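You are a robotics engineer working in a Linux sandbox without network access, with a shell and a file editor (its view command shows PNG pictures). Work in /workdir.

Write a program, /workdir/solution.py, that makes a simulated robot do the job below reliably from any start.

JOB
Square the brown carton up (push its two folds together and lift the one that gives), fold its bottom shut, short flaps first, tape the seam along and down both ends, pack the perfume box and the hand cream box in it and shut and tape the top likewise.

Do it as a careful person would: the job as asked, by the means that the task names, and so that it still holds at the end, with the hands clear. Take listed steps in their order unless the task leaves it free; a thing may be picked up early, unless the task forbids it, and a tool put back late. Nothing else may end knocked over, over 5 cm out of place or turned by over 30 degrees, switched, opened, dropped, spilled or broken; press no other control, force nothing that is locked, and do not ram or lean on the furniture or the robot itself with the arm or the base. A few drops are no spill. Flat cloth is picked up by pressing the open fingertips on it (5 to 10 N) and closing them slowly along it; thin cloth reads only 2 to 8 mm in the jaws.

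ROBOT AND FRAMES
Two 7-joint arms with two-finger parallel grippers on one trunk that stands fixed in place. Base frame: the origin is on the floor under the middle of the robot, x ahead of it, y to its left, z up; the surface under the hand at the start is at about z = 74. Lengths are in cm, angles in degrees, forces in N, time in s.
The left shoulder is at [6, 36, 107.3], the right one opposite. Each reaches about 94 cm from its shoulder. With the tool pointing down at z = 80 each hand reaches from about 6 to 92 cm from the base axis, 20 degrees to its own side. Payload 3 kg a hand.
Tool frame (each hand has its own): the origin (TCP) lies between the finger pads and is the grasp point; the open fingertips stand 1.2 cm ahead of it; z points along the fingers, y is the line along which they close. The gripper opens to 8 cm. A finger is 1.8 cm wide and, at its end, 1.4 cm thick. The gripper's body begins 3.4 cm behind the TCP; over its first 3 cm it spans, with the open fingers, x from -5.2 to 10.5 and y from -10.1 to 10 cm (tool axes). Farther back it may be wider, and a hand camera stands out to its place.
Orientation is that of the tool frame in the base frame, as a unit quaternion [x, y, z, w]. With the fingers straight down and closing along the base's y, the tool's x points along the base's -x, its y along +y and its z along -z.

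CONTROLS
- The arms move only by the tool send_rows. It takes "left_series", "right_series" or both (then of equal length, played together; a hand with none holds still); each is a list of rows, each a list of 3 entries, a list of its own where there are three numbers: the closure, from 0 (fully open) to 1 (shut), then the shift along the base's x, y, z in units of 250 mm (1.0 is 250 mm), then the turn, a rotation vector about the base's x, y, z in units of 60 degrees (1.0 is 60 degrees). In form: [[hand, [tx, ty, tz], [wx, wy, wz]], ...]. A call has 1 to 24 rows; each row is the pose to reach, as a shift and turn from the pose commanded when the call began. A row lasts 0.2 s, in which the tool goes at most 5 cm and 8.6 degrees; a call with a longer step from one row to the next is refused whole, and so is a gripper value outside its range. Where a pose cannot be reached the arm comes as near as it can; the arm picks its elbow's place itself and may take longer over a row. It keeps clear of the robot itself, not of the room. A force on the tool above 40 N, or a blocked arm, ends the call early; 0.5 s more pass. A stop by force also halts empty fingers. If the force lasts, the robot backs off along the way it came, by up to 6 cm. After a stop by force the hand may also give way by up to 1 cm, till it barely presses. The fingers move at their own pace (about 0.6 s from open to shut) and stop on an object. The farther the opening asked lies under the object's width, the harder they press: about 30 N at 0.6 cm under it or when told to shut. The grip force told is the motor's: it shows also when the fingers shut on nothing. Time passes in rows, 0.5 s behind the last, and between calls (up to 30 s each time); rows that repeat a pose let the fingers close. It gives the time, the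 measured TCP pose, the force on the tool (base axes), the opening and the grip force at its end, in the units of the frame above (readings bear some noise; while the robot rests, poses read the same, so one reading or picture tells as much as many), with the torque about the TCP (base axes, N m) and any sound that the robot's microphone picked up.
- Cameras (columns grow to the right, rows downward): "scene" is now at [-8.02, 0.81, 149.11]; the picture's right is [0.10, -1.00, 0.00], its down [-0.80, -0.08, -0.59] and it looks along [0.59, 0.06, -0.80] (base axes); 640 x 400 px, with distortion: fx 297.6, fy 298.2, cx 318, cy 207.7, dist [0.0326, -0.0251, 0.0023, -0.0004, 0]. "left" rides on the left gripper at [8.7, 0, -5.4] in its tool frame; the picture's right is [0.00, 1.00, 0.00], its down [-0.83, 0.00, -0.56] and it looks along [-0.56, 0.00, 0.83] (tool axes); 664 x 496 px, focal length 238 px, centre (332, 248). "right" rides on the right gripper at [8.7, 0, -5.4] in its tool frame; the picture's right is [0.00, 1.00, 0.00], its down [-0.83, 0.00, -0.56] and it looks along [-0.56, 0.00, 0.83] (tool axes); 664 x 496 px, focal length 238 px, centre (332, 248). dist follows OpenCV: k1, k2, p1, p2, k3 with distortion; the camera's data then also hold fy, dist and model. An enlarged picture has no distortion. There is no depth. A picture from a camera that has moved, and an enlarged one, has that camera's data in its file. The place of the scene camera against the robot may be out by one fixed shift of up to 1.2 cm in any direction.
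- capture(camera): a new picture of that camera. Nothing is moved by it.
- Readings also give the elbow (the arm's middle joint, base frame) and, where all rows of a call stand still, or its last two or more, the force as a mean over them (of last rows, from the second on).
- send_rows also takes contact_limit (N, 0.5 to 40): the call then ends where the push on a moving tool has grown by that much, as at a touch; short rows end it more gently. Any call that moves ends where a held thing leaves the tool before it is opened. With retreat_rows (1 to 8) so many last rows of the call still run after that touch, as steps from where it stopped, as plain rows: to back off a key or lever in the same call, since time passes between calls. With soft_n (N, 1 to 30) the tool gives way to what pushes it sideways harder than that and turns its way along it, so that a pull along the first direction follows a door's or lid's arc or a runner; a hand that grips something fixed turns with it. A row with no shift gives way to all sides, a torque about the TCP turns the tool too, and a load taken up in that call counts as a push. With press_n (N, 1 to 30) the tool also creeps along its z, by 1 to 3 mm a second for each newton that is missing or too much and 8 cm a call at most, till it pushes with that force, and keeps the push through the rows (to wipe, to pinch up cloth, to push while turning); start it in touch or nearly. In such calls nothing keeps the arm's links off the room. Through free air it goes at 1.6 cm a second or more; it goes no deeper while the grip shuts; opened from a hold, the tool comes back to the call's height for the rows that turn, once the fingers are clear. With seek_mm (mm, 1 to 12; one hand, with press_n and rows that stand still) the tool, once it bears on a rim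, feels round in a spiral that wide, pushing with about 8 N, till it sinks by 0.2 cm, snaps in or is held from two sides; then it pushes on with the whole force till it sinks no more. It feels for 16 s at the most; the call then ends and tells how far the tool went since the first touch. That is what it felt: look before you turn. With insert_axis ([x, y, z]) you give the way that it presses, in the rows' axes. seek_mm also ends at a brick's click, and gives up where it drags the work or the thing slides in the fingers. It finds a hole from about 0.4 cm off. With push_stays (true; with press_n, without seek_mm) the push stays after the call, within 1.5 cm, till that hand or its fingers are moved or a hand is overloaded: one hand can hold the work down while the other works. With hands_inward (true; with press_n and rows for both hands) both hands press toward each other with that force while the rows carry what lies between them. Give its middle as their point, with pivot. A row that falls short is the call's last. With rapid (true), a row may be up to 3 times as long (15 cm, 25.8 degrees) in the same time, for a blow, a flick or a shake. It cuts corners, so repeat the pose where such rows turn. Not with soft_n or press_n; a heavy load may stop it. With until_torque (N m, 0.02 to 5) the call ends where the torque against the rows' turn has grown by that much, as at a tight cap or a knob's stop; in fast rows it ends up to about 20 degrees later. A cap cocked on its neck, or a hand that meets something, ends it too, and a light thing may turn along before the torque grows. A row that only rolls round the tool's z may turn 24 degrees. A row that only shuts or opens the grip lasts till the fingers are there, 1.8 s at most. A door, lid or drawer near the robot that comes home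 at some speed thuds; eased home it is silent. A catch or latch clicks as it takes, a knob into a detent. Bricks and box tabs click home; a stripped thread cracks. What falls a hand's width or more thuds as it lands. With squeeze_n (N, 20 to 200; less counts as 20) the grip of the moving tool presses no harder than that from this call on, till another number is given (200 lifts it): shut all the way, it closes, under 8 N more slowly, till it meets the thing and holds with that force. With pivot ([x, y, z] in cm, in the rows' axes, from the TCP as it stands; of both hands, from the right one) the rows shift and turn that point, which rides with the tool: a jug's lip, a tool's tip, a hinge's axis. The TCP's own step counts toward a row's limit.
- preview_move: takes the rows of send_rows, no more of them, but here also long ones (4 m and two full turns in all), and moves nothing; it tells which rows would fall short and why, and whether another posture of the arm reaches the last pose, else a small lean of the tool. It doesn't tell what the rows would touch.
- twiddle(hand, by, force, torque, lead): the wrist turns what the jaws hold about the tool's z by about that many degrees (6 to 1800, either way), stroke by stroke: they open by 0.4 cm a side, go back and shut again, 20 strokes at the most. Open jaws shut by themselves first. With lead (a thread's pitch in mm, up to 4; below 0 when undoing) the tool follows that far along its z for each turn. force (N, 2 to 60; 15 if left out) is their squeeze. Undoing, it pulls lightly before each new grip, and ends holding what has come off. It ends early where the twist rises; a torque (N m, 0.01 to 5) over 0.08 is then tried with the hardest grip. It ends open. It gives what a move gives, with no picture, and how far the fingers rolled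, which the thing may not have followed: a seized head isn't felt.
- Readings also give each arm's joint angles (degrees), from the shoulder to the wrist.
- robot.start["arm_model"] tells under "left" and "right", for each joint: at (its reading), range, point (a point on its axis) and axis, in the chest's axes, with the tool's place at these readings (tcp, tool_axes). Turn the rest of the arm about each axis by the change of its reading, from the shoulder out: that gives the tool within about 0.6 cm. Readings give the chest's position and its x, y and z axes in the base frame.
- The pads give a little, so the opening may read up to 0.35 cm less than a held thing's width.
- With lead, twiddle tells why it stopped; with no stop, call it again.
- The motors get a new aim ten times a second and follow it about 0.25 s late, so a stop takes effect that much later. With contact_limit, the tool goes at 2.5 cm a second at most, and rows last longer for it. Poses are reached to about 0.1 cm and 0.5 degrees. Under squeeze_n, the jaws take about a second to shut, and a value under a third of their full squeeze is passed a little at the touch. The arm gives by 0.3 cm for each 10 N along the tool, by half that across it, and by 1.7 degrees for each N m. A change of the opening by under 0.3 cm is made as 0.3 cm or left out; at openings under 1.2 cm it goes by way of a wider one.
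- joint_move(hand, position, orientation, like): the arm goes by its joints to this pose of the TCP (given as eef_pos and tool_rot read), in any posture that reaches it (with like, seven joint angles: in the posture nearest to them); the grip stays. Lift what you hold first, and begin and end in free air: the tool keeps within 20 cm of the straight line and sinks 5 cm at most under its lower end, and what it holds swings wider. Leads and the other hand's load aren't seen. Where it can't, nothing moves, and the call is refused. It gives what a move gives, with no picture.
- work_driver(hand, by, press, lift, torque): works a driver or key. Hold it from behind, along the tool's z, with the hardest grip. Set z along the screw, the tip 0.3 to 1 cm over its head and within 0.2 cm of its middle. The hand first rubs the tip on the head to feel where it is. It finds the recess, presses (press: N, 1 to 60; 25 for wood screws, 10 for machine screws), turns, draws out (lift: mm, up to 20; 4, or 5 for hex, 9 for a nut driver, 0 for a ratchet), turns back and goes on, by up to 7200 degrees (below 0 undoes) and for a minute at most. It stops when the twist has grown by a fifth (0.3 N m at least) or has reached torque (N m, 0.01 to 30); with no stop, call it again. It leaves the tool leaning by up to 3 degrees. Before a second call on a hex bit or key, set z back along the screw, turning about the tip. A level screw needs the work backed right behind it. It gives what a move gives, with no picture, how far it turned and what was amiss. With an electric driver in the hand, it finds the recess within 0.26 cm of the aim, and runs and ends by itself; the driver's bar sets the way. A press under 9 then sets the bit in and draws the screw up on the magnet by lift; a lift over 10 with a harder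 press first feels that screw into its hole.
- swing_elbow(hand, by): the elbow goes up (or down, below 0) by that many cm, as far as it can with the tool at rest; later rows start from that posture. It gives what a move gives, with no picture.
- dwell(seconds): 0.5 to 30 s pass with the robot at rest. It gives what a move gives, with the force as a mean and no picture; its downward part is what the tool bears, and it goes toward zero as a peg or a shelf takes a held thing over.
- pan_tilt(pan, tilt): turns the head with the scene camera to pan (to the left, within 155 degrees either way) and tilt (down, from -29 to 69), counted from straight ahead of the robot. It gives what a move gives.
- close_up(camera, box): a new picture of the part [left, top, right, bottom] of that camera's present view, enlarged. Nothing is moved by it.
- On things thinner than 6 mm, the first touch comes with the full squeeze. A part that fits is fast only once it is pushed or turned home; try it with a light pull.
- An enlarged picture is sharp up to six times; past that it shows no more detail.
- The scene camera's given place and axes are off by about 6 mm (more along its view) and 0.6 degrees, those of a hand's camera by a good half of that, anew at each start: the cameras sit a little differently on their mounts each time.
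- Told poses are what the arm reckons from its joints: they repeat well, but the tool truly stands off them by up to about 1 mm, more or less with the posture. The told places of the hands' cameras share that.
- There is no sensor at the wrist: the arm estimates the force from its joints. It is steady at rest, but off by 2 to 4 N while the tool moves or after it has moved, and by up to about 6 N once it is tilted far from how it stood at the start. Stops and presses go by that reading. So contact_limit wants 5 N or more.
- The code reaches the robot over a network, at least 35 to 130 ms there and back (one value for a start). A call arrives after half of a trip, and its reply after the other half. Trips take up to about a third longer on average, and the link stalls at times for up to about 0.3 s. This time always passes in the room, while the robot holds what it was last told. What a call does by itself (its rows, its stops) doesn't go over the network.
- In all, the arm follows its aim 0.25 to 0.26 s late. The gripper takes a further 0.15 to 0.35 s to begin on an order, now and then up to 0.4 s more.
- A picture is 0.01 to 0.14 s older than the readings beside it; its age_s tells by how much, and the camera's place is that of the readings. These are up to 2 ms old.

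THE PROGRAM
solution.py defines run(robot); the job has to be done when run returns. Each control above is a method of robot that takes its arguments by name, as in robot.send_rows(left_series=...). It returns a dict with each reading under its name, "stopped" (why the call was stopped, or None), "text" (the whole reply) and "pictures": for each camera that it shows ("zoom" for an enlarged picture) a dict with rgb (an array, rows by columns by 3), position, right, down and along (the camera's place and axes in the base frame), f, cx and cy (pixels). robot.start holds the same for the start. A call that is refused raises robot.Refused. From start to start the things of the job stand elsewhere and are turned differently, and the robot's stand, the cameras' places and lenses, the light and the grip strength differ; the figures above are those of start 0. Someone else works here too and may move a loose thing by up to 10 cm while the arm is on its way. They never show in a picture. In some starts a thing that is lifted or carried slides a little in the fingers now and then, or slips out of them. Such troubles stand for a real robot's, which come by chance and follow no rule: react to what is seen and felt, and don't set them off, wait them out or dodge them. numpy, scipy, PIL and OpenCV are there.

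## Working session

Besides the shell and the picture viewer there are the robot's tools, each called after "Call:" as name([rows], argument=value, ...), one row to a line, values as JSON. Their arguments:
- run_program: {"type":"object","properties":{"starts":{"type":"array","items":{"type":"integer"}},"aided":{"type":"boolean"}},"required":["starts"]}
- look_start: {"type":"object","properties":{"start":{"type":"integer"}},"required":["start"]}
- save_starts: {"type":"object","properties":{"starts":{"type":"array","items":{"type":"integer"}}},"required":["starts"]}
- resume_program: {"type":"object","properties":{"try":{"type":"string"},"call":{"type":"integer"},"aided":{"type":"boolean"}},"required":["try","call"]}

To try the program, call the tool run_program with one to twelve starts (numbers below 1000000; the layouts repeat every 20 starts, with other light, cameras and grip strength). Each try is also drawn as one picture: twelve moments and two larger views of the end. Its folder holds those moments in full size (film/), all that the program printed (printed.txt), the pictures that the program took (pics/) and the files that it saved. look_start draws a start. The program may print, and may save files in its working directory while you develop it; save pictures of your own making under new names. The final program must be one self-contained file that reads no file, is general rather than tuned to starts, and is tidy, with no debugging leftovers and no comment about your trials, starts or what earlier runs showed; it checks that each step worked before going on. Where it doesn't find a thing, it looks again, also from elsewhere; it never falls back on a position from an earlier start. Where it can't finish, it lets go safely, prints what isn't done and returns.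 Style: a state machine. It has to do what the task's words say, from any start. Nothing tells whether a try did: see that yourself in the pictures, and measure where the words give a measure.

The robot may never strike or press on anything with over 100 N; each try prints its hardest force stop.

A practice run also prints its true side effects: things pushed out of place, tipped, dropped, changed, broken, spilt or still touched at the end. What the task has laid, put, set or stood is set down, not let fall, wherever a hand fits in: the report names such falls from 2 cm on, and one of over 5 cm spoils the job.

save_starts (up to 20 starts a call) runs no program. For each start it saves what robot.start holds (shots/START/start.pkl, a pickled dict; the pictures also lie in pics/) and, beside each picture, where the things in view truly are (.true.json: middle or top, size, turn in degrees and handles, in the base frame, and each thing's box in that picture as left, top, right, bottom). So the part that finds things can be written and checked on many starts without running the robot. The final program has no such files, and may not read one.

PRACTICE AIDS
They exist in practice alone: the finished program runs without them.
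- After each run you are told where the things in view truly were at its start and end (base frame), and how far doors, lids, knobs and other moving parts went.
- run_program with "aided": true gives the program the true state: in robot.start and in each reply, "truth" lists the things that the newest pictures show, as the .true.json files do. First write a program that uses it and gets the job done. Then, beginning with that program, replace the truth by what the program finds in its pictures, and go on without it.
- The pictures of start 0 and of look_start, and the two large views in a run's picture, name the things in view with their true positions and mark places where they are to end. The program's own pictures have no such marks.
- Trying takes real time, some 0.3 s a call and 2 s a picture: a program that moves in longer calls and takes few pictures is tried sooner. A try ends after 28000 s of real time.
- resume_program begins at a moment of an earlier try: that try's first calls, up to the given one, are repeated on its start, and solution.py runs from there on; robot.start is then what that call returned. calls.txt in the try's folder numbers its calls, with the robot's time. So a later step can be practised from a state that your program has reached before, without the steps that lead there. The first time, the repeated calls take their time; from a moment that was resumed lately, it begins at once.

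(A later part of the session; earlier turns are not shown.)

```bash
cd /workdir && sed -n 420,560p dev/src/40_job.py; cat dev/src/38_roller.py; cat dev/src/dev_tail.py
```

```text
        if sunk > 2:
            raise Trouble('the %s fingers found nothing to press on' % hand)
        arms.move(hand, [pose.up(-sunk) for pose in poses], step=1.2, hold=1, press_n=7)

    # ---- packing

    def open_top(self):
        """Turn the carton to the left arm and bend its long flaps outward to make room for the hand."""
        self.swivel_by_flaps(self.station)
        self.expect(self.carton, long=SPREAD)
        self.on_long_flaps([(0, 2), (0, 2, 11)])
        self.on_long_flaps([(0, 1.2, 11), (0, 1.2, 5.5)], face=-1)
        self.on_long_flaps([(angle, 0, 5.5) for angle in np.linspace(0, -95, 17)], face=-1, hold=5)
        self.on_long_flaps([(angle, 0.2, 5.5) for angle in np.linspace(-95, -35, 5)] + [(-20, 0, 12)], face=-1)
        return self.inspect

    @property
    def next_box(self):
        """The next box to pack, its spot across the middle of the carton, and the height of what it will lie on."""
        floor = CARD + sum(GOODS[name][2] for name in self.packed)
        return list(GOODS)[len(self.packed)], self.carton.moved(yaw=-270), floor

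    def pack(self):
        """Lay the next box across the middle of the carton, where the short flaps sweep past it."""
        arms, name = self.arms, self.next_box[0]
        box = self.eyes.box(name, self.solids).facing(75)
        room = self.room.round_carton(self.carton, self.stage, name, *self.packed)
        if room.clearance(box.at()[None]) > 0 > room.clearance(gripping_points(name, box)):
            return self.clear_box(room, name, box)
        arms.swing('left', box_pose(name, box).at_height(101), [8.0, 12.0, 8.0, 115.0, -5.0, 55.0, box.yaw - 165])
        arms.move('left', [box_pose(name, box).up(9)])
        self.box_home = box_pose(name, self.eyes.from_hands(['left'], name, box_model(name), box))
        self.lift_box(name, self.box_home)
        self.carry_box(box_pose(*self.next_box))
        return self.check_box

    def clear_box(self, room, name, box):
        """Slide a box that has fallen beside the tray to where the hand can grip it."""
        around = np.arange(-18, 19, 3)
        xs = [x for x in box.x + around if room.edge + 11 < x < 75]
        goal = room.roomiest(gripping_points(name, Spot(0, 0, box.yaw)), box, xs, box.y + around, 4)
        model = box_model(name, 0)
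        self.slide(*room.stroke(room.route(model, box, Spot(*goal, box.yaw)), GOODS[name] * Z), 1.0)
        return self.inspect

    def lift_box(self, name, pose):
        arms, (_, width, height) = self.arms, GOODS[name]
        opened = arms.closure['left'] = 1 - (width + 2.4) / 8
        arms.ease('left', [pose.up(6), pose])
        arms.grip('left', 1.0, squeeze_n=20)
        if not height - 0.5 < arms.opening('left') < width + 0.5:
            arms.grip('left', opened)
            raise Trouble('the fingers missed the ' + name)
        self.box_is = 'lifted'
        arms.move('left', [pose.up(2.4)], step=1)

    def carry_box(self, goal):
        arms = self.arms
        arms.move('left', [arms.aim['left'].at_height(99), goal.at_height(99)])
        arms.sync()
        arms.move('left', [goal.at_height(96), goal.up(2.4)], step=1.5)
        self.release_box(goal)

    def release_box(self, goal):
        arms = self.arms
        arms.touch('left', -Z, arms.aim['left'].p[2] - TABLE - 2, step=0.12)
        if arms.holds('left'):
            self.box_is = 'set down'
        arms.grip('left', 1 - (arms.opening('left') + 2.4) / 8)
        arms.move('left', [goal.at_height(97)], step=2)

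    def check_box(self):
        """Look into the carton. A box that has fallen in is set down anew if the hand fits round it."""
        name, place, floor = self.next_box
        goal, model = box_pose(name, place, floor), box_model(name, floor)
        self.arms.move('left', [goal.at_height(97)])
        view = self.eyes.take('left')
        inside = placed([block(np.arange(-10, 11), np.arange(-6, 7), [3.5])], self.carton)[0]
        if view.share(name, inside) < 0.03:
            self.box_is = 'outside'
            return self.inspect
        box = self.eyes.near([view], name, model, place)
        if not (box and box.near(place, 2, 15)):
            self.askew = True
        elif self.box_is == 'lifted':
            self.box_is = 'fallen in'
            self.lift_box(name, goal)
            self.release_box(goal)
            return self.check_box
        self.packed, self.box_is = self.packed + [name], 'outside'
        self.done.add('pack the ' + name)
        return self.inspect

    # ---- when a step fails

    def let_go(self):
        """Draw the empty hands back, and put whatever is held where it came from."""
        arms = self.arms
        arms.sync()
        empty = [hand for hand in HANDS if not arms.holds(hand)]
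        with suppress(Trouble):
            arms.play({hand: [arms.aim[hand].by(-4 * arms.aim[hand].R[:, 2])] for hand in empty}, step=1)
        if arms.holds('right'):
            if arms.aim['left'].p[1] < 15:
                self.release_flaps()
            self.roller.withdraw()
            self.lay_gun_down()
        if arms.holds('left'):
            self.carry_box(self.box_home)
        arms.park()

    def recover(self):
        self.let_go()
        return self.inspect if self.room else self.survey

    def put_down(self):
        """Set down right under the hand what could not be brought back."""
        for hand in filter(self.arms.holds, HANDS):
            with suppress(Trouble):
                self.arms.touch(hand, -Z, 40, step=0.2)
            self.arms.grip(hand, 0.2)
        return self.recover

    def give_up(self):
        for attempt in (self.let_go, self.put_down, self.arms.park):
            with suppress(Trouble):
                attempt()
        return self.report

    def report(self):
        missing = [part for part in self.PARTS if part not in self.done] + ['put the tape gun back'] * self.gun_away
        print('Not done: ' + ', '.join(missing) if missing else 'The carton is packed and taped.')


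def run(robot):
    Job(robot).run()


# ---------------------------------------------------------------- taping

class Roller:
    """Leads the gun's roller round the carton.

    A way is (along the seam from its middle, height over the top, angle of the gun's nose).
    On the walls a hard push levers the jaws apart, so they act as a spring: there the roller
    is sent ever deeper into the wall to keep its push up.
    """

    NEAR = HALF_LENGTH + GUN_ROLLER_RADIUS
    FAR = -NEAR
    TOP = GUN_ROLLER_RADIUS

    def __init__(self, arms, carton, top):
        self.arms, self.carton, self.top = arms, carton, top
        self.slide = 0.0        # how much farther the gun stands out of the hand than planned
        self.wall = self.NEAR   # where the near wall is felt

    def pose(self, along, height, angle):
        pose = roller_pose(self.carton, along, self.top + height, angle)
        return pose.by(self.slide * pose.R[:, 0])

    def roll(self, *ways, step=0.5):
        self.arms.move('right', [self.pose(*way) for way in ways], step=step, hold=2)

    def lag(self):
        """How far the roller is held back from its aim, along the seam."""
        return (roller_place(self.arms.pose('right')) - roller_place(self.arms.aim['right'])) @ self.carton.along

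    def go_behind(self):
        """Carry the gun round the carton's far corner and behind its far wall, well over the table."""
        def beside(along, across):
            return self.pose(self.FAR - along, TABLE + 11 - self.top, 100).by(across * self.carton.across)
        self.arms.move('right', [beside(-1.5, 15), beside(0, 12.5), beside(1.6, 10.5), beside(2.2, 0)])

    def feel(self, level, reach, step):
        """Lower the roller toward a level face. If it stops, that tells how far the gun has slid in the fingers."""
        met = self.arms.touch('right', -Z, reach, step)
        if met:
            self.slide = roller_place(self.arms.pose('right'))[2] - level - GUN_ROLLER_RADIUS
        return met

    def check_grip(self):
        """Held as planned, the roller gets to just over the table without meeting it."""
        self.roll((self.FAR - 1.3, TABLE + 11 - self.top, 90))
        if self.feel(TABLE, 9.4, 0.2) and self.slide > 1:
            raise Trouble('the tape gun has slid in the fingers')

    def climb_far_wall(self):
        """The gun stays upright here: leaning in, its frame would meet the top edge before the roller met the wall."""
        far = self.FAR
        self.roll((far - 1, -8.1, 90))
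        free = self.lag()
        self.roll((far + 0.6, -8.1, 86), (far + 1.6, -8.1, 86))
        if free - self.lag() < 0.2:
            raise Trouble('the roller did not meet the far wall')
        self.roll((far + 3.5, -1.8, 86), step=0.4)
        self.roll((far + 2.2, -0.5, 90), (far + 1.3, 1.0, 94), (far + 1.0, 2.8, 98), (far + 2.5, 2.8, 98))

    def start_seam(self):
        if not self.feel(self.top, 2.8, 0.08):
            raise Trouble('the roller did not meet the seam')
        self.roll((self.FAR + 2.5, self.TOP - 0.12, 98), (-5, self.TOP - 0.12, 98))

    def finish_seam(self):
        self.roll((0, self.TOP - 0.17, 108), (5, self.TOP - 0.25, 120), (9, self.TOP - 0.3, 130), step=1)

    def descend_near_wall(self):
        near, top = self.NEAR, self.TOP
        self.roll((near - 1.6, top - 0.3, 140), (near - 0.8, top - 0.25, 145), (near + 0.6, top - 0.5, 150),
                  (near + 1.5, -0.5, 155), (near + 1.5, -1.7, 158))
        free, opening = self.lag(), self.arms.opening('right')
        for self.wall in np.arange(near + 0.5, near - 2, -0.25):
            self.roll((self.wall, -1.7, 158), step=0.25)
            if self.lag() - free > 0.24 or self.arms.opening('right') - opening > 0.06:
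                return self.roll((self.wall - 0.35, -5.5, 158), step=0.4)
        raise Trouble('the roller did not meet the near wall')

    def cut(self):
        """Tilt the gun until its blade meets the wall and the tape snaps."""
        self.arms.heard('snap')
        tilts = ((146, 0.7), (139, 0.85), (134, 0.9), (130, 0.9), (126, 0.9), (122, 0.8), (135, 1.7), (128, 1.8))
        for angle, deeper in tilts:
            self.roll((self.wall - deeper, -5.5, angle))
            if self.arms.heard('snap'):
                break
        else:
            print('the cut was not heard')
        self.roll((self.NEAR + 2.5, -5.5, 125), step=1)

    def go_aside(self):
        pose = self.pose(self.NEAR + 2.5, -5.5, 125).by(12 * self.carton.across)
        self.arms.move('right', [pose, pose.by(4 * (self.carton.across - self.carton.along))])

    def withdraw(self):
        """Bring the gun out to the carton's right side from wherever its work was broken off."""
        pose, carton = self.arms.aim['right'], self.carton
        along, across, height = (roller_place(pose) - carton.at(z=self.top)) @ turn(Z, carton.yaw)
        if across < 12:
            free = pose.by(2 * carton.along + 1.5 * Z) if along > 9 else pose.up(max(0, 6.5 + self.slide - height))
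            aside = free.by(max(0, -6 - along) * carton.along + (15 - across) * carton.across)
            self.arms.move('right', [free, aside], step=1.5)


import pickle, traceback, time, os
LOG=open('log.txt','w',buffering=1)
def log(*a): LOG.write(' '.join(map(str,a))+'\n')
def f1(v): return '['+' '.join('%.1f'%x for x in v)+']' if v is not None else 'None'
def true_carton(T,stance):
    P=lambda n:T.get('brown carton'+n)
    if stance=='flat':
        t=P('') or P(' inside')
        if t is None: return None
        c=np.array(t['centre']) if 'centre' in t else np.array(t['top'])+4.3*heading(t['yaw']+90)
        return Spot(c[0],c[1],t['yaw']).moved(7.5)
    pairs=[(P(' left wall'),P(' right wall'),0),(P(''),P(' back wall'),90)]
    if stance=='lying' and P(''): return Spot(*P('')['centre'][:2],P('')['yaw'])
    if stance=='on end': pairs=pairs[1:]
    for a,b,o in pairs:
        if a and b:
            a,b=np.array(a['centre']),np.array(b['centre']); return Spot(*((a+b)/2)[:2],yaw_of(b-a)+o)
class Proxy:
    def __init__(s,robot): s.r=robot; s.n=0; s.start=robot.start; s.Refused=robot.Refused; s.T={}; s.A={}; s.last=robot.start; s.ext=[0,0]; s.npic=0; s.state=''
    def __getattr__(s,k):
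        def f(**a):
            s.n+=1; r=getattr(s.r,k)(**a)
            if 'left_elbow' in r: s.last=r; s.ext=[max(s.ext[0],r['left_elbow'][1]),min(s.ext[1],r['right_elbow'][1])]
            if k in('capture','close_up'):
                s.T={t['name']:t for t in r.get('truth',[])}; s.A=s.T if k=='close_up' else {**s.A,**s.T}
                for c,p in r['pictures'].items():
                    s.npic+=1; p=dict(p); p['png']=cv2.imencode('.png',p.pop('rgb'))[1]; pickle.dump(dict(pic=p,truth=s.T,call=s.n),open('%03d_%s_%s.pkl'%(s.n,s.state,c),'wb'))
            h=[l for l in r['text'].split('\n') if 'heard' in l and ('thud' in l or 'snap' in l or 'rip' not in l)]
            if h or (r.get('stopped') and 'as much as' not in r['stopped']): log('   #%d'%s.n,k,h,r.get('stopped'))
            return r
        return f
def note(a,tag):
    log('   %s'%tag,' | '.join('%s %s e%s F%s w%.2f g%.0f J%s'%(h[0],f1(a.pose(h).p),f1(a.pose(h).p-a.aim[h].p),f1(a.reply[h+'_wrist_force']),a.opening(h),a.reply[h+'_gripper_force'],[round(x) for x in a.reply[h+'_joint angles']]) for h in HANDS).replace(', ',','))
def spy(owner,name,show):
    old=getattr(owner,name) if not isinstance(owner,dict) else owner[name]
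    def new(*a,**k):
        t=time.process_time(); r=old(*a,**k); log('   ',name,show(r,*a,**k),'(%.1fs)'%(time.process_time()-t)); return r
    owner.__setitem__(name,new) if isinstance(owner,dict) else setattr(owner,name,new)
NAMES={'gun':'red tape gun'}
def truth_of(px,name,stance='flat',like=None):
    if name=='carton': t=true_carton(px.T,stance)
    else: t=px.T.get(NAMES.get(name,name)); t=t and Spot(*t['centre'][:2],t['yaw'])
    if not t or like is None: return ''
    t=t.facing(like.yaw); d=like.at()-t.at(); return 'err(al %.2f ac %.2f yaw %.1f)'%(d@like.along,d@like.across,like.yaw-t.yaw)
def angles(px): return ' '.join(sorted(''.join(w[0] if w!='back' else 'K' for w in n.split()[2:])+'=%.0f'%t['now'] for n,t in px.T.items() if 'now' in t and abs(t['now'])>1.5))
RESUME=None
def run(robot):
    px=Proxy(robot); job=Job(px); state=job.survey; G=globals()
    spy(Eyes,'from_hands',lambda r,s,h,n,m,g:'%s %s guess %s %s'%(n,f1(r),f1(g),truth_of(px,n,like=r)))
    spy(Eyes,'survey',lambda r,s:'edge %.1f leaflet %s goods %s gun %s flat %s shift %s %s'%(r[0],f1(r[1]),[f1(v) for v in r[2].values()],f1(r[3]),f1(r[4]),f1(s.shift),truth_of(px,'carton',like=r[4])))
    spy(Eyes,'carton',lambda r,s,e:'%s %s planned %s %s %s'%(tuple(r.kind),f1(r.spot),f1(e[r.kind]),truth_of(px,'carton',r.kind.stance,r.spot),angles(px)))
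    old_best=Eyes.best
    def best(s,views,colour,models,guesses,witnesses=(),slack=1.0):
        r=old_best(s,views,colour,models,guesses,witnesses,slack)
        if witnesses:
            m=Match(views,colour); sp={k:m.fit(models[k],guesses[k]) for k in models if guesses[k]}
            log('    jury',{str(k[0] if isinstance(k,tuple) else k):[int(Match([v],colour).merit(placed(models[k],sp[k]))/100) for v in [*views,*witnesses]] for k in sp})
        return r
    Eyes.best=best
    old_acc=Match.accepts
    def accepts(s,solids,slack):
        f=s.faults(solids); r=old_acc(s,solids,slack)
        if max(f[0]/.5,f[1]/.14/slack,f[2]/.4/slack)>.8 and f[0]<.8: log('    MARGIN #%d'%px.n,r,'%.2f %.2f %.2f slack %.1f'%(*f,slack))
        return r
    Match.accepts=accepts
    spy(Eyes,'gun',lambda r,s,*a:'%s %s TRUE %s'%(r.kind,f1(r.spot),(lambda t:t and '%s yaw %s tilt %s h %s'%(t['centre'],t['yaw'],t['tilt'],t['handles']))(px.A.get('red tape gun'))))
    spy(Room,'route',lambda r,*a:'%d: '%len(r)+' '.join('%.0f,%.0f,%.0f'%tuple(x) for x in r[::3]+r[-1:])); spy(Room,'stroke',lambda r,*a:'%s %d cam %.0f..%.0f lean %.0f'%(r[0],len(r[1]),yaw_of(r[1][0].R[:,0]),yaw_of(r[1][-1].R[:,0]),-math.degrees(math.asin(r[1][0].R[2,0]))))
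    spy(Eyes,'box',lambda r,s,n,*a:'%s %s'%(f1(r),truth_of(px,n,like=r)))
    spy(Eyes,'calibrate',lambda r,s,*a:'%s %s'%(r,f1(s.shift)))
    spy(G,'wall_angle',lambda r,*a:'%.0f %s'%(r[0],f1(r[1]))); spy(G,'short_flap_angles',lambda r,*a:f1(r)); spy(View,'share',lambda r,*a:'%.2f'%r)
    spy(Roller,'roll',lambda r,s,*w,**k:'%s lag %.2f dz %.2f F%s w%.2f g%.0f slide %.2f %s'%(f1(w[-1]),s.lag(),(s.arms.pose('right').p-s.arms.aim['right'].p)[2],f1(s.arms.reply['right_wrist_force']),s.arms.opening('right'),s.arms.reply['right_gripper_force'],s.slide,s.arms.reply['text'].count('rip,')+s.arms.reply['text'].count(': rip')))
    spy(Arms,'touch',lambda r,s,h,*a,**k:'%s %s z %.2f w%.2f'%(r,h,s.pose(h).p[2],s.opening(h)))
    if RESUME:
        d=pickle.load(open(RESUME,'rb')); px.n=d.pop('n'); state=getattr(job,d.pop('state')); job.arms.closure=d.pop('closure'); e=d.pop('eyes')
        job.eyes.tints,job.eyes.shift,job.eyes.top=e[:3]; job.eyes.overview=View.__new__(View); job.eyes.overview.__dict__.update(e[3])
        edge,ob=d.pop('room'); ob=ob if isinstance(ob,dict) else {'tray':ob[:1],'perfume box':ob[1:2],'hand cream box':ob[2:3],'gun':ob[3:6],'leaflet':ob[6:]}; job.room=Room(edge,{k:[Obstacle(Spot(*o[0]),*o[1:]) for o in v] for k,v in ob.items()})
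        job.station,job.carton,job.gun_home=(Spot(*d[k]) for k in('station','carton','gun_home')); job.stage=Stage(*d['stage']); job.expected={Stage(*k):Spot(*v) for k,v in d['expected'].items()}
        job.gun_away,job.packed,job.done=d['gun_away'],list(d['packed']),d['done']; job.box_is,job.askew=d.get('box',('outside',False)); job.roller=Roller(job.arms,job.carton,job.top) if job.stage.stance in MIDDLE_HEIGHT else None
        if 'prepare' in G: state=prepare(job,state) or state
    try:
        while state:
            px.state=state.__name__; log('STATE #%d t=%.0f'%(px.n,px.last['time']),px.state,'elbows %.0f %.0f'%tuple(px.ext)); px.ext=[0,0]
            if job.room and px.state!='check_tape':
                o=job.eyes.overview.__dict__
                pickle.dump(dict(n=px.n,state=px.state,closure=job.arms.closure,eyes=(job.eyes.tints,job.eyes.shift,job.eyes.top,{k:o[k] for k in('position','axes','focal','centre')}),room=(job.room.edge,{k:[(tuple(o[0]),)+tuple(o[1:]) for o in v] for k,v in job.room.things.items()}),station=tuple(job.station),carton=tuple(job.carton),gun_home=tuple(job.gun_home),stage=tuple(job.stage),expected={tuple(k):tuple(v) for k,v in job.expected.items()},gun_away=job.gun_away,packed=job.packed,box=(job.box_is,job.askew),done=job.done),open('S%d_%s.st'%(px.n,px.state),'wb'))
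            state=job.step(state)
            if state==job.recover:
                note(job.arms,'TROUBLE'); log(job.arms.reply['text'][:400])
                if G.get('STOP'): break
    except Exception as e:
        log(traceback.format_exc()); print('CRASH in',px.state,repr(e)[:300])
```

```bash
cd /workdir && cat dev/src/35_eyes.py dev/src/20_vision.py
```

```text
# ---------------------------------------------------------------- looking

Sight = namedtuple('Sight', 'kind spot view')


class Eyes:
    """Takes the pictures and finds the things in them."""

    def __init__(self, robot):
        self.robot = robot
        self.head = robot.start['head pan, tilt']
        self.tints, self.shift = {}, np.zeros(3)
        self.overview, self.top = None, True

    def take(self, camera, points=None):
        """A new view; that of the scene camera is enlarged round the points, if any are given."""
        if camera in HANDS:
            view = View(self.robot.capture(camera=camera)['pictures'][camera])
        else:
            box = SCENE_BOX
            if points is not None:
                pixels = self.overview.pixels(points)[0]
                box = np.r_[np.clip(pixels.min(0) - 40, 0, box[2:] - 80), np.clip(pixels.max(0) + 40, 80, box[2:])]
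            picture = self.robot.close_up(camera=camera, box=[int(v) for v in box])['pictures']['zoom']
            view = View(picture, shift=self.shift)
        if camera not in self.tints:
            self.tints[camera] = commonest_tint(view)
        view.tint = self.tints[camera]
        return view

    def lookouts(self, carton):
        """Views of the whole table: from all cameras together, from each alone, and with the head turned."""
        table = PLAN[cv2.erode(self.top.astype(np.uint8), np.ones((7, 19))) > 0][::7]
        views = [self.take(camera).only_on(table, carton) for camera in ('scene',) + HANDS]
        yield views
        yield from ([view] for view in views)
        pan, tilt = self.head
        for aside in (-30, 30):
            self.robot.pan_tilt(pan=pan + aside, tilt=tilt)
            view = self.take('scene').only_on(table, carton)
            self.robot.pan_tilt(pan=pan, tilt=tilt)
            yield [view]

    def survey(self):
        """The table's near edge and the spots of the leaflet, the goods, the gun and the flat carton."""
        self.tints, self.shift = {}, np.zeros(3)
        self.overview, views = self.take('scene'), [self.take(hand) for hand in HANDS]
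        edge, self.top = table_top(self.overview)
        leaflet = leaflet_foot(self.overview, self.top, edge)
        things = {name: (self.box(name), box_model(name)) for name in GOODS}
        things.update(gun=(self.gun().spot, gun_model()), carton=(self.flat(), flat_model()))
        closer = {name: self.near(views, name, model, spot) for name, (spot, model) in things.items()}
        self.calibrate(closer['carton'], things['carton'][0], 3.5)
        spots = {name: closer[name] or Spot(*(spot.at() + self.shift)[:2], spot.yaw) for name, (spot, _) in things.items()}
        gun, flat = spots.pop('gun'), spots.pop('carton')
        return edge + self.shift[0], leaflet, spots, gun, flat

    def best(self, views, colour, models, guesses, witnesses=(), slack=1.0):
        """Which of the models matches best, and where; None if none does. Witnesses only help to choose."""
        match, jury = Match(views, colour), Match([*views, *witnesses], colour)
        spots = {kind: match.fit(model, guesses[kind]) for kind, model in models.items() if guesses[kind]}
        solids = {kind: placed(models[kind], spot) for kind, spot in spots.items() if self.on_table(spot)}
        kind = max(solids, key=lambda kind: jury.merit(solids[kind]), default=None)
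        return Sight(kind, spots[kind], views[0]) if solids and match.accepts(solids[kind], slack) else None

    def on_table(self, spot):
        return np.any(self.top & (np.linalg.norm(PLAN - spot.at(), axis=-1) < 1))

    def search(self, name, colour, models, yaws, carton=()):
        """Find a thing anywhere on the table, in any of its models and near any of the yaws."""
        def guesses(views, model):
            """One of the model's two main parts may be all that shows as a patch."""
            height = np.vstack(model)[:, 2].mean()
            middles = [PLAN[patch].mean(0) for view in views for patch in patches(view, colour, height, self.top)]
            return [Spot(*middle[:2], yaw).moved(*-part.mean(0)[:2])
                    for middle in middles for yaw in yaws for part in model[:2]]
        for views in self.lookouts(carton):
            sight = self.best(views, colour, models, {kind: guesses(views, model) for kind, model in models.items()})
            if sight:
                return sight
        raise Trouble('the %s is nowhere to be seen' % name)

    def near(self, views, colour, model, guess):
        """Where a thing is that was last known at the guess; None if it isn't thereabouts."""
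        sight = self.best(views, colour, {0: model}, {0: [guess]}, slack=1.7)
        return sight and sight.spot

    def flat(self):
        """Find the flat carton; its spot points from the short wall on top toward the long one."""
        rough = self.search('carton', 'card', {0: flat_model()}, range(0, 180, 30)).spot
        view = self.take('scene', outline(rough, FLAT_HALF, OPEN_END))
        spot = self.near([view], 'card', flat_model(), rough) or rough
        return max(spot, spot.moved(yaw=180), key=lambda spot: slot_contrast(view, spot))

    def from_hands(self, hands, name, model, guess):
        """Where the hands' cameras see a thing that should be at the guess."""
        spot = self.near([self.take(hand) for hand in hands], name, model, guess)
        if not (spot and spot.near(guess, 6, 25)):
            raise Trouble('the %s is not where it should be' % name)
        return spot

    def calibrate(self, true, seen, doubt):
        """Correct the scene camera's place by a thing whose true place is known, unless they differ too much."""
        agree = bool(true) and true.near(seen, doubt, 6)
        if agree:
            self.shift = self.shift + true.at() - seen.at()
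        return agree

    def gun(self, carton=()):
        """How far the tape gun is rolled over, and its spot."""
        models = {roll: gun_model(roll) for roll in range(-135, 181, 45)}
        return self.search('tape gun', 'gun', models, range(0, 360, 15), carton)

    def box(self, name, carton=()):
        rough = self.search(name, name, {0: box_model(name)}, range(0, 180, 45), carton).spot
        return self.near([self.take('scene', outline(rough, 1, 1))], name, box_model(name), rough) or rough

    def carton(self, expected):
        """Which of the expected stages the carton is in, and where; each is given with its likely spot."""
        models = {stage: carton_model(*stage) for stage in expected}
        view = self.take('scene', np.vstack([np.vstack(placed(models[stage], spot)) for stage, spot in expected.items()]))
        guesses = {stage: [spot.moved(yaw=yaw) for yaw in (0, -30, 30)] for stage, spot in expected.items()}
        yaws = [spot.yaw + yaw for spot in expected.values() for yaw in (0, -45, 45)]
        witnesses = [self.take(hand) for hand in HANDS if len({stage.stance for stage in expected}) > 1]
        return (self.best([view], 'carton', models, guesses, witnesses)
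                or self.search('carton', 'carton', models, yaws))


def wall_angle(view, tube):
    """The angle at which the lying carton's short walls stand, and its spot."""
    match = Match([view], 'carton')

    def merit(values):
        return match.merit(placed(tube_model(values[3]), Spot(*values[:3])))
    *spot, angle = max((climb(merit, [*tube, angle], (1, 1, 3, 6), 4) for angle in (30, 60, 90)), key=merit)
    return angle, Spot(*spot)


def short_flap_angles(view, spot, middle):
    """Where the lit side edges of the folded short flaps stand out against the far wall's inside."""
    angles, found = np.arange(40, 115, 2), []
    for outward in (0, 180):
        def contrast(angle):
            side = (WIDTH / 2 - 0.3) * (1 if outward == 0 else -1)
            edge = placed([flap_points(outward, angle, np.linspace(3, 7, 12), [side], middle)], spot)[0]
            return np.nanmean(view.sample(view.light, edge - 0.5 * spot.across) - view.sample(view.light, edge + 0.5 * Z))
        contrasts = np.nan_to_num([contrast(angle) for angle in angles])
        found.append(angles[contrasts >= contrasts.max() - 0.2 * abs(contrasts.max())].mean())
    return found


def tape_points(spot, top):
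    """Points that the tape must cover: on the seam, the near wall and the far wall."""
    sides = (-0.5, 0, 0.5)
    seam = [spot.at(along, across, top) for along in np.linspace(-10, 10, 21) for across in sides]
    near, far = ([spot.at(end * HALF_LENGTH, across, top - depth) for depth in np.linspace(1.3, 5.3, 11)
                  for across in sides] for end in (1, -1))
    return np.array(seam), np.array(near), np.array(far)


# ---------------------------------------------------------------- what things look like
# A model is a list of convex solids, each given by points in the frame of the thing's spot.

class Screen(np.ndarray):
    """The corners of a sheet of no telling colour; it hides the solids from where the corners run anticlockwise."""


def block(xs, ys, zs):
    return np.array([[x, y, z] for x in xs for y in ys for z in zs], float)


def flat_model():
    return [block(np.linspace(-FLAT_HALF, FLAT_HALF, 21), (-OPEN_END, OPEN_END), (0.2, 1.05))]


def tube_model(angle):
    """The carton lying on a long wall, its short walls standing at this angle."""
    wall = block((-HALF_LENGTH, HALF_LENGTH), (-OPEN_END, OPEN_END), [0])
    rise = heading(angle) * (WIDTH + CARD)
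    return [np.vstack([wall, wall + [rise[0], 0, rise[1] + CARD]])]


def flap_points(outward, angle, radii, sideways, middle):
    """Points on the outer face of an upper flap; outward is its wall's direction from the middle."""
    half, wall = (HALF_WIDTH, LONG_WALL) if outward % 180 else (HALF_LENGTH, SHORT_WALL)
    points = block([CARD / 2], sideways, radii) @ turn(Y, -angle).T + [half - CARD / 2, 0, middle + wall / 2]
    return points @ turn(Z, outward).T


def carton_model(stance, short, long):
    """The carton with the flaps of its upper end leaning inward by these angles."""
    if stance == 'flat':
        return flat_model()
    if stance == 'lying':
        return tube_model(short)
    if stance == 'on end':
        return [block((-SHUT_END, OPEN_END - 0.2), (-HALF_WIDTH, HALF_WIDTH), (0, 2 * HALF_LENGTH))]
    middle = MIDDLE_HEIGHT[stance]
    solids = [block((-HALF_LENGTH, HALF_LENGTH), (-HALF_WIDTH, HALF_WIDTH), (0, middle + SHORT_WALL / 2 + 0.2))]
    for outward, angle, half in ((0, short, WIDTH / 2), (180, short, WIDTH / 2),
                                 (90, long, LENGTH / 2), (270, long, LENGTH / 2)):
        solids.append(flap_points(outward, angle, (-0.3, FLAP), (-half, half), middle))
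    return solids


def cylinder(centre, radius, half_height):
    return np.array([centre + heading(a) * radius + Z * z for a in range(0, 360, 15) for z in (-half_height, half_height)])


def gun_model(roll=0):
    """The tape gun on the table, rolled about its length; on edge it rests on the end of its handle."""
    solids = [cylinder(GUN_ROLL, GUN_ROLL_RADIUS, 2.4),
              block(np.linspace(*GUN_HANDLE_X, 9), GUN_GRIP[1] + np.array([-0.5, 0.5]) * GUN_HANDLE, (-1.15, 1.15)),
              cylinder(GUN_ROLLER, GUN_ROLLER_RADIUS, 2.2),
              *(np.array([(x, y, z) for x, y in strip for z in (-2.4, 2.4)]) for strip in GUN_TAPE),
              np.array([(x, y, -2.6) for x, y in GUN_PLATE]).view(Screen)]
    R = turn(Y, -np.interp(roll, [-180, -90, 0, 90, 180], [0, 19.5, 0, 6.9, 0])) @ turn(X, roll)
    foot = (np.vstack(solids) @ R[2]).min() - 0.3 * abs(R[2, 2])
    return [points @ R.T - Z * foot for points in solids]


def box_model(name, floor=TRAY_FLOOR - TABLE):
    length, width, height = GOODS[name]
    return [block(np.linspace(-length / 2, length / 2, 7), (-width / 2, width / 2), (floor, floor + height))]


def placed(model, spot):
    R = turn(Z, spot.yaw)
    return [points @ R.T + spot.at() for points in model]


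# Ranges of log(R / G) and log(G / B), counted from those of the bare table.
COLOURS = {'table': [(-0.035, 0.03, -0.1, 0.1)],
           'wood': [(-0.04, 0.07, -0.15, 0.15)],
           'card': [(0.075, 0.27, -0.12, 0.3)],
           'tape': [(0.15, 0.6, 0.33, 2.0)],
           'handle': [(0.5, 3.0, -0.7, 0.3)],
           'paper': [(-0.2, -0.045, -0.35, -0.03)],
           'perfume box': [(-0.04, 0.45, -1.6, -0.25)],
           'hand cream box': [(-1.0, -0.19, -0.3, 0.05)]}
COLOURS['carton'] = COLOURS['card'] + COLOURS['tape']
COLOURS['gun'] = COLOURS['handle'] + COLOURS['tape']


# ---------------------------------------------------------------- pictures

class View:
    """One picture without distortion, with its camera and its colours."""

    def __init__(self, picture, tint=(0.0, 0.0), shift=0.0):
        self.position = picture['position'] + shift
        self.axes = np.column_stack([picture[axis] for axis in ('right', 'down', 'along')])
        self.focal, self.centre = picture['f'], np.array([picture['cx'], picture['cy']])
        logs = np.log(cv2.GaussianBlur(picture['rgb'].astype(np.float32), (0, 0), 1.2) + 2)
        self.light, self.chroma, self.tint = logs[..., 1], logs[..., :2] - logs[..., 1:], tint
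        self.hidden = np.zeros(self.light.shape, bool)

    def mask(self, colour):
        red, yellow = np.moveaxis(self.chroma - self.tint, -1, 0)
        ranges = [(a < red) & (red < b) & (c < yellow) & (yellow < d) for a, b, c, d in COLOURS[colour]]
        return np.any(ranges, 0) & ~self.hidden

    def only_on(self, table, carton):
        """Leave out of account what may look like the gun: the floor round the table, and the carton."""
        covered = cv2.dilate(self.silhouette(carton), np.ones((7, 7), np.uint8)) > 0
        self.hidden = covered & self.mask('carton') | (self.silhouette([table]) == 0) & self.mask('gun')
        return self

    def pixels(self, points):
        """Where the points appear, and which of them lie before the camera."""
        local = (points - self.position) @ self.axes
        return self.centre + self.focal * local[..., :2] / np.maximum(local[..., 2:], 0.5), local[..., 2] > 0.5

    def sample(self, image, points):
        """The image's values at the points; nan where they are out of view."""
        pixels, before = self.pixels(points)
        column, row = np.moveaxis(np.rint(pixels).astype(int), -1, 0)
        seen = before & (column >= 0) & (column < image.shape[1]) & (row >= 0) & (row < image.shape[0])
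        values = image[row * seen, column * seen].astype(float)
        values[~seen] = np.nan
        return values

    def share(self, colour, points):
        return np.mean(self.sample(self.mask(colour), points) == 1)

    def silhouette(self, solids):
        canvas = np.zeros(self.light.shape, np.uint8)
        for points in solids:
            pixels, before = self.pixels(points)
            solid = not isinstance(points, Screen)
            if before.sum() > 2 and (solid or np.linalg.det(points[:3] - self.position) < 0):
                cv2.fillConvexPoly(canvas, cv2.convexHull(np.int32(pixels[before] * 16)), int(solid), shift=4)
        return canvas


def climb(merit, start, steps, levels):
    """The values near start with the highest merit, found by steps that halve."""
    best, top = np.array(start, float), merit(start)
    ways = np.array(list(itertools.product((0, 1, -1), repeat=len(steps))))[1:]
    for level in range(levels):
        gained = True
        while gained:
            gained = False
            for move in ways * steps / 2 ** level:
                value = merit(best + move)
                if value > top:
                    best, top, gained = best + move, value, True
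    return best


class Match:
    """How well the silhouettes of models cover one colour in some views."""

    def __init__(self, views, colour):
        self.views, self.masks = views, [view.mask(colour) for view in views]
        self.bare = [view.mask('wood') for view in views]
        self.scores = [np.select([mask, bare, view.hidden], [1, -1, 0], -0.5).astype(np.float32)
                       for view, mask, bare in zip(views, self.masks, self.bare)]

    def merit(self, solids):
        return sum(cv2.sumElems(cv2.copyTo(score, view.silhouette(solids)))[0]
                   for view, score in zip(self.views, self.scores))

    def faults(self, solids):
        """The shares of the silhouettes that lack the colour, that show wood, and of their rims that have it."""
        counts = np.zeros(5)
        for view, mask, bare in zip(self.views, self.masks, self.bare):
            inside = view.silhouette(solids)
            width = 2 * int(0.04 * math.sqrt(inside.sum())) + 3
            rim = cv2.dilate(inside, np.ones((width, width), np.uint8)) > inside
            excused = 0.8 * (inside & view.hidden).sum()
            counts += [inside.sum() - excused, (inside > mask).sum() - excused, (inside & bare).sum(),
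                       rim.sum(), (rim & mask).sum()]
        area, lacking, wood, rim, spilt = counts + 1
        return lacking / area, wood / area, spilt / rim

    def accepts(self, solids, slack):
        lacking, wood, spilt = self.faults(solids)
        in_view = any(np.isfinite(view.sample(view.light, np.vstack(solids))).mean() > 0.4 for view in self.views)
        return in_view and lacking < 0.5 and wood < 0.14 * slack and spilt < 0.4 * slack

    def fit(self, model, guesses):
        """The spot near one of the guesses at which the model matches best."""
        def merit(values):
            return self.merit(placed(model, Spot(*values)))
        rough = [climb(merit, guess, (2, 2, 8), 2) for guess in sorted(guesses, key=merit)[-6:]]
        return Spot(*climb(merit, max(rough, key=merit), (1, 1, 4), 5))


# ---------------------------------------------------------------- reading the table

SCENE_BOX = np.array([0, 0, 640, 400])
CELL = 0.5
PLAN = np.stack(np.meshgrid(np.arange(15, 130, CELL), np.arange(-95, 55, CELL), [TABLE], indexing='ij'), -1)[:, :, 0]


def commonest_tint(view):
    """The colour of the bare table: the commonest one on its plane."""
    chroma = view.sample(view.chroma, PLAN[40:180, 40:-30]).reshape(-1, 2)
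    counts, reds, yellows = np.histogram2d(*chroma[~np.isnan(chroma[:, 0])].T, 200, [(-0.4, 0.6), (-0.25, 0.75)])
    red, yellow = np.unravel_index(cv2.GaussianBlur(counts, (0, 0), 3).argmax(), counts.shape)
    return np.array([reds[red:red + 2].mean(), yellows[yellow:yellow + 2].mean()])


def patches(view, colour, height=0.0, within=True, gap=1):
    """The largest connected patches of a colour on the table's plan, across gaps of so many cells."""
    mask = ((view.sample(view.mask(colour), PLAN + Z * height) == 1) & within).astype(np.uint8)
    for operation, size in ((cv2.MORPH_CLOSE, gap), (cv2.MORPH_OPEN, 3)):
        mask = cv2.morphologyEx(mask, operation, np.ones((size, size)))
    _, labels, stats, _ = cv2.connectedComponentsWithStats(mask)
    return [labels == label for label in 1 + np.argsort(-stats[1:, cv2.CC_STAT_AREA])[:3]]


def table_top(view):
    """How far ahead the table top begins, past its dark front face, and the plan's cells that it covers."""
    wood = patches(view, 'wood')
    if not wood:
        raise Trouble('the table is not in view')
    strip = PLAN[:, np.abs(PLAN[0, :, 1]) < 36]
    covered = (view.sample(view.mask('wood') | view.mask('card'), strip) == 1).mean(1) > 0.6
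    first = np.convolve(covered, np.ones(12), 'valid').argmax()
    light = np.median(np.nan_to_num(view.sample(view.light, strip[first:first + 16])), 1)
    edge = strip[first + 1 + np.argmax(light[2:] - light[:-2]), 0, 0]
    hull = cv2.convexHull(cv2.findNonZero(wood[0].astype(np.uint8)))
    return edge, (cv2.fillConvexPoly(np.zeros(PLAN.shape[:2], np.uint8), hull, 1) > 0) & (PLAN[..., 0] > edge - 1)


def leaflet_foot(view, top, edge):
    """The middle of the standing leaflet's front edge, facing away from the robot."""
    found = patches(view, 'paper', within=top & np.all(np.abs(PLAN - [edge + 52, -15, TABLE]) < [15, 38, 1], -1), gap=9)
    if not found:
        return None
    columns = np.flatnonzero(found[0].any(0))
    foot = PLAN[found[0].argmax(0)[columns], columns]
    foot = foot[len(foot) // 4:-len(foot) // 4]
    slope, offset = theilslopes(foot[:, 0], foot[:, 1], method='joint')[:2]
    y = foot[:, 1].mean()
    return Spot(offset + slope * y, y, -math.degrees(math.atan(slope)))


def slot_contrast(view, flat):
    """How clearly the slots between the flaps show where they lie if the short wall is on the left."""
    lines = np.array([[flat.at(WIDTH - FLAT_HALF + along, across, TABLE + 1.0)
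                       for across in np.r_[-11.5:-5.5:0.25, 5.5:11.5:0.25]] for along in np.arange(-1.5, 1.6, 0.1)])
    light = np.nan_to_num(view.sample(view.light, lines)).mean(1)
    return np.median(light) - light.min()
```

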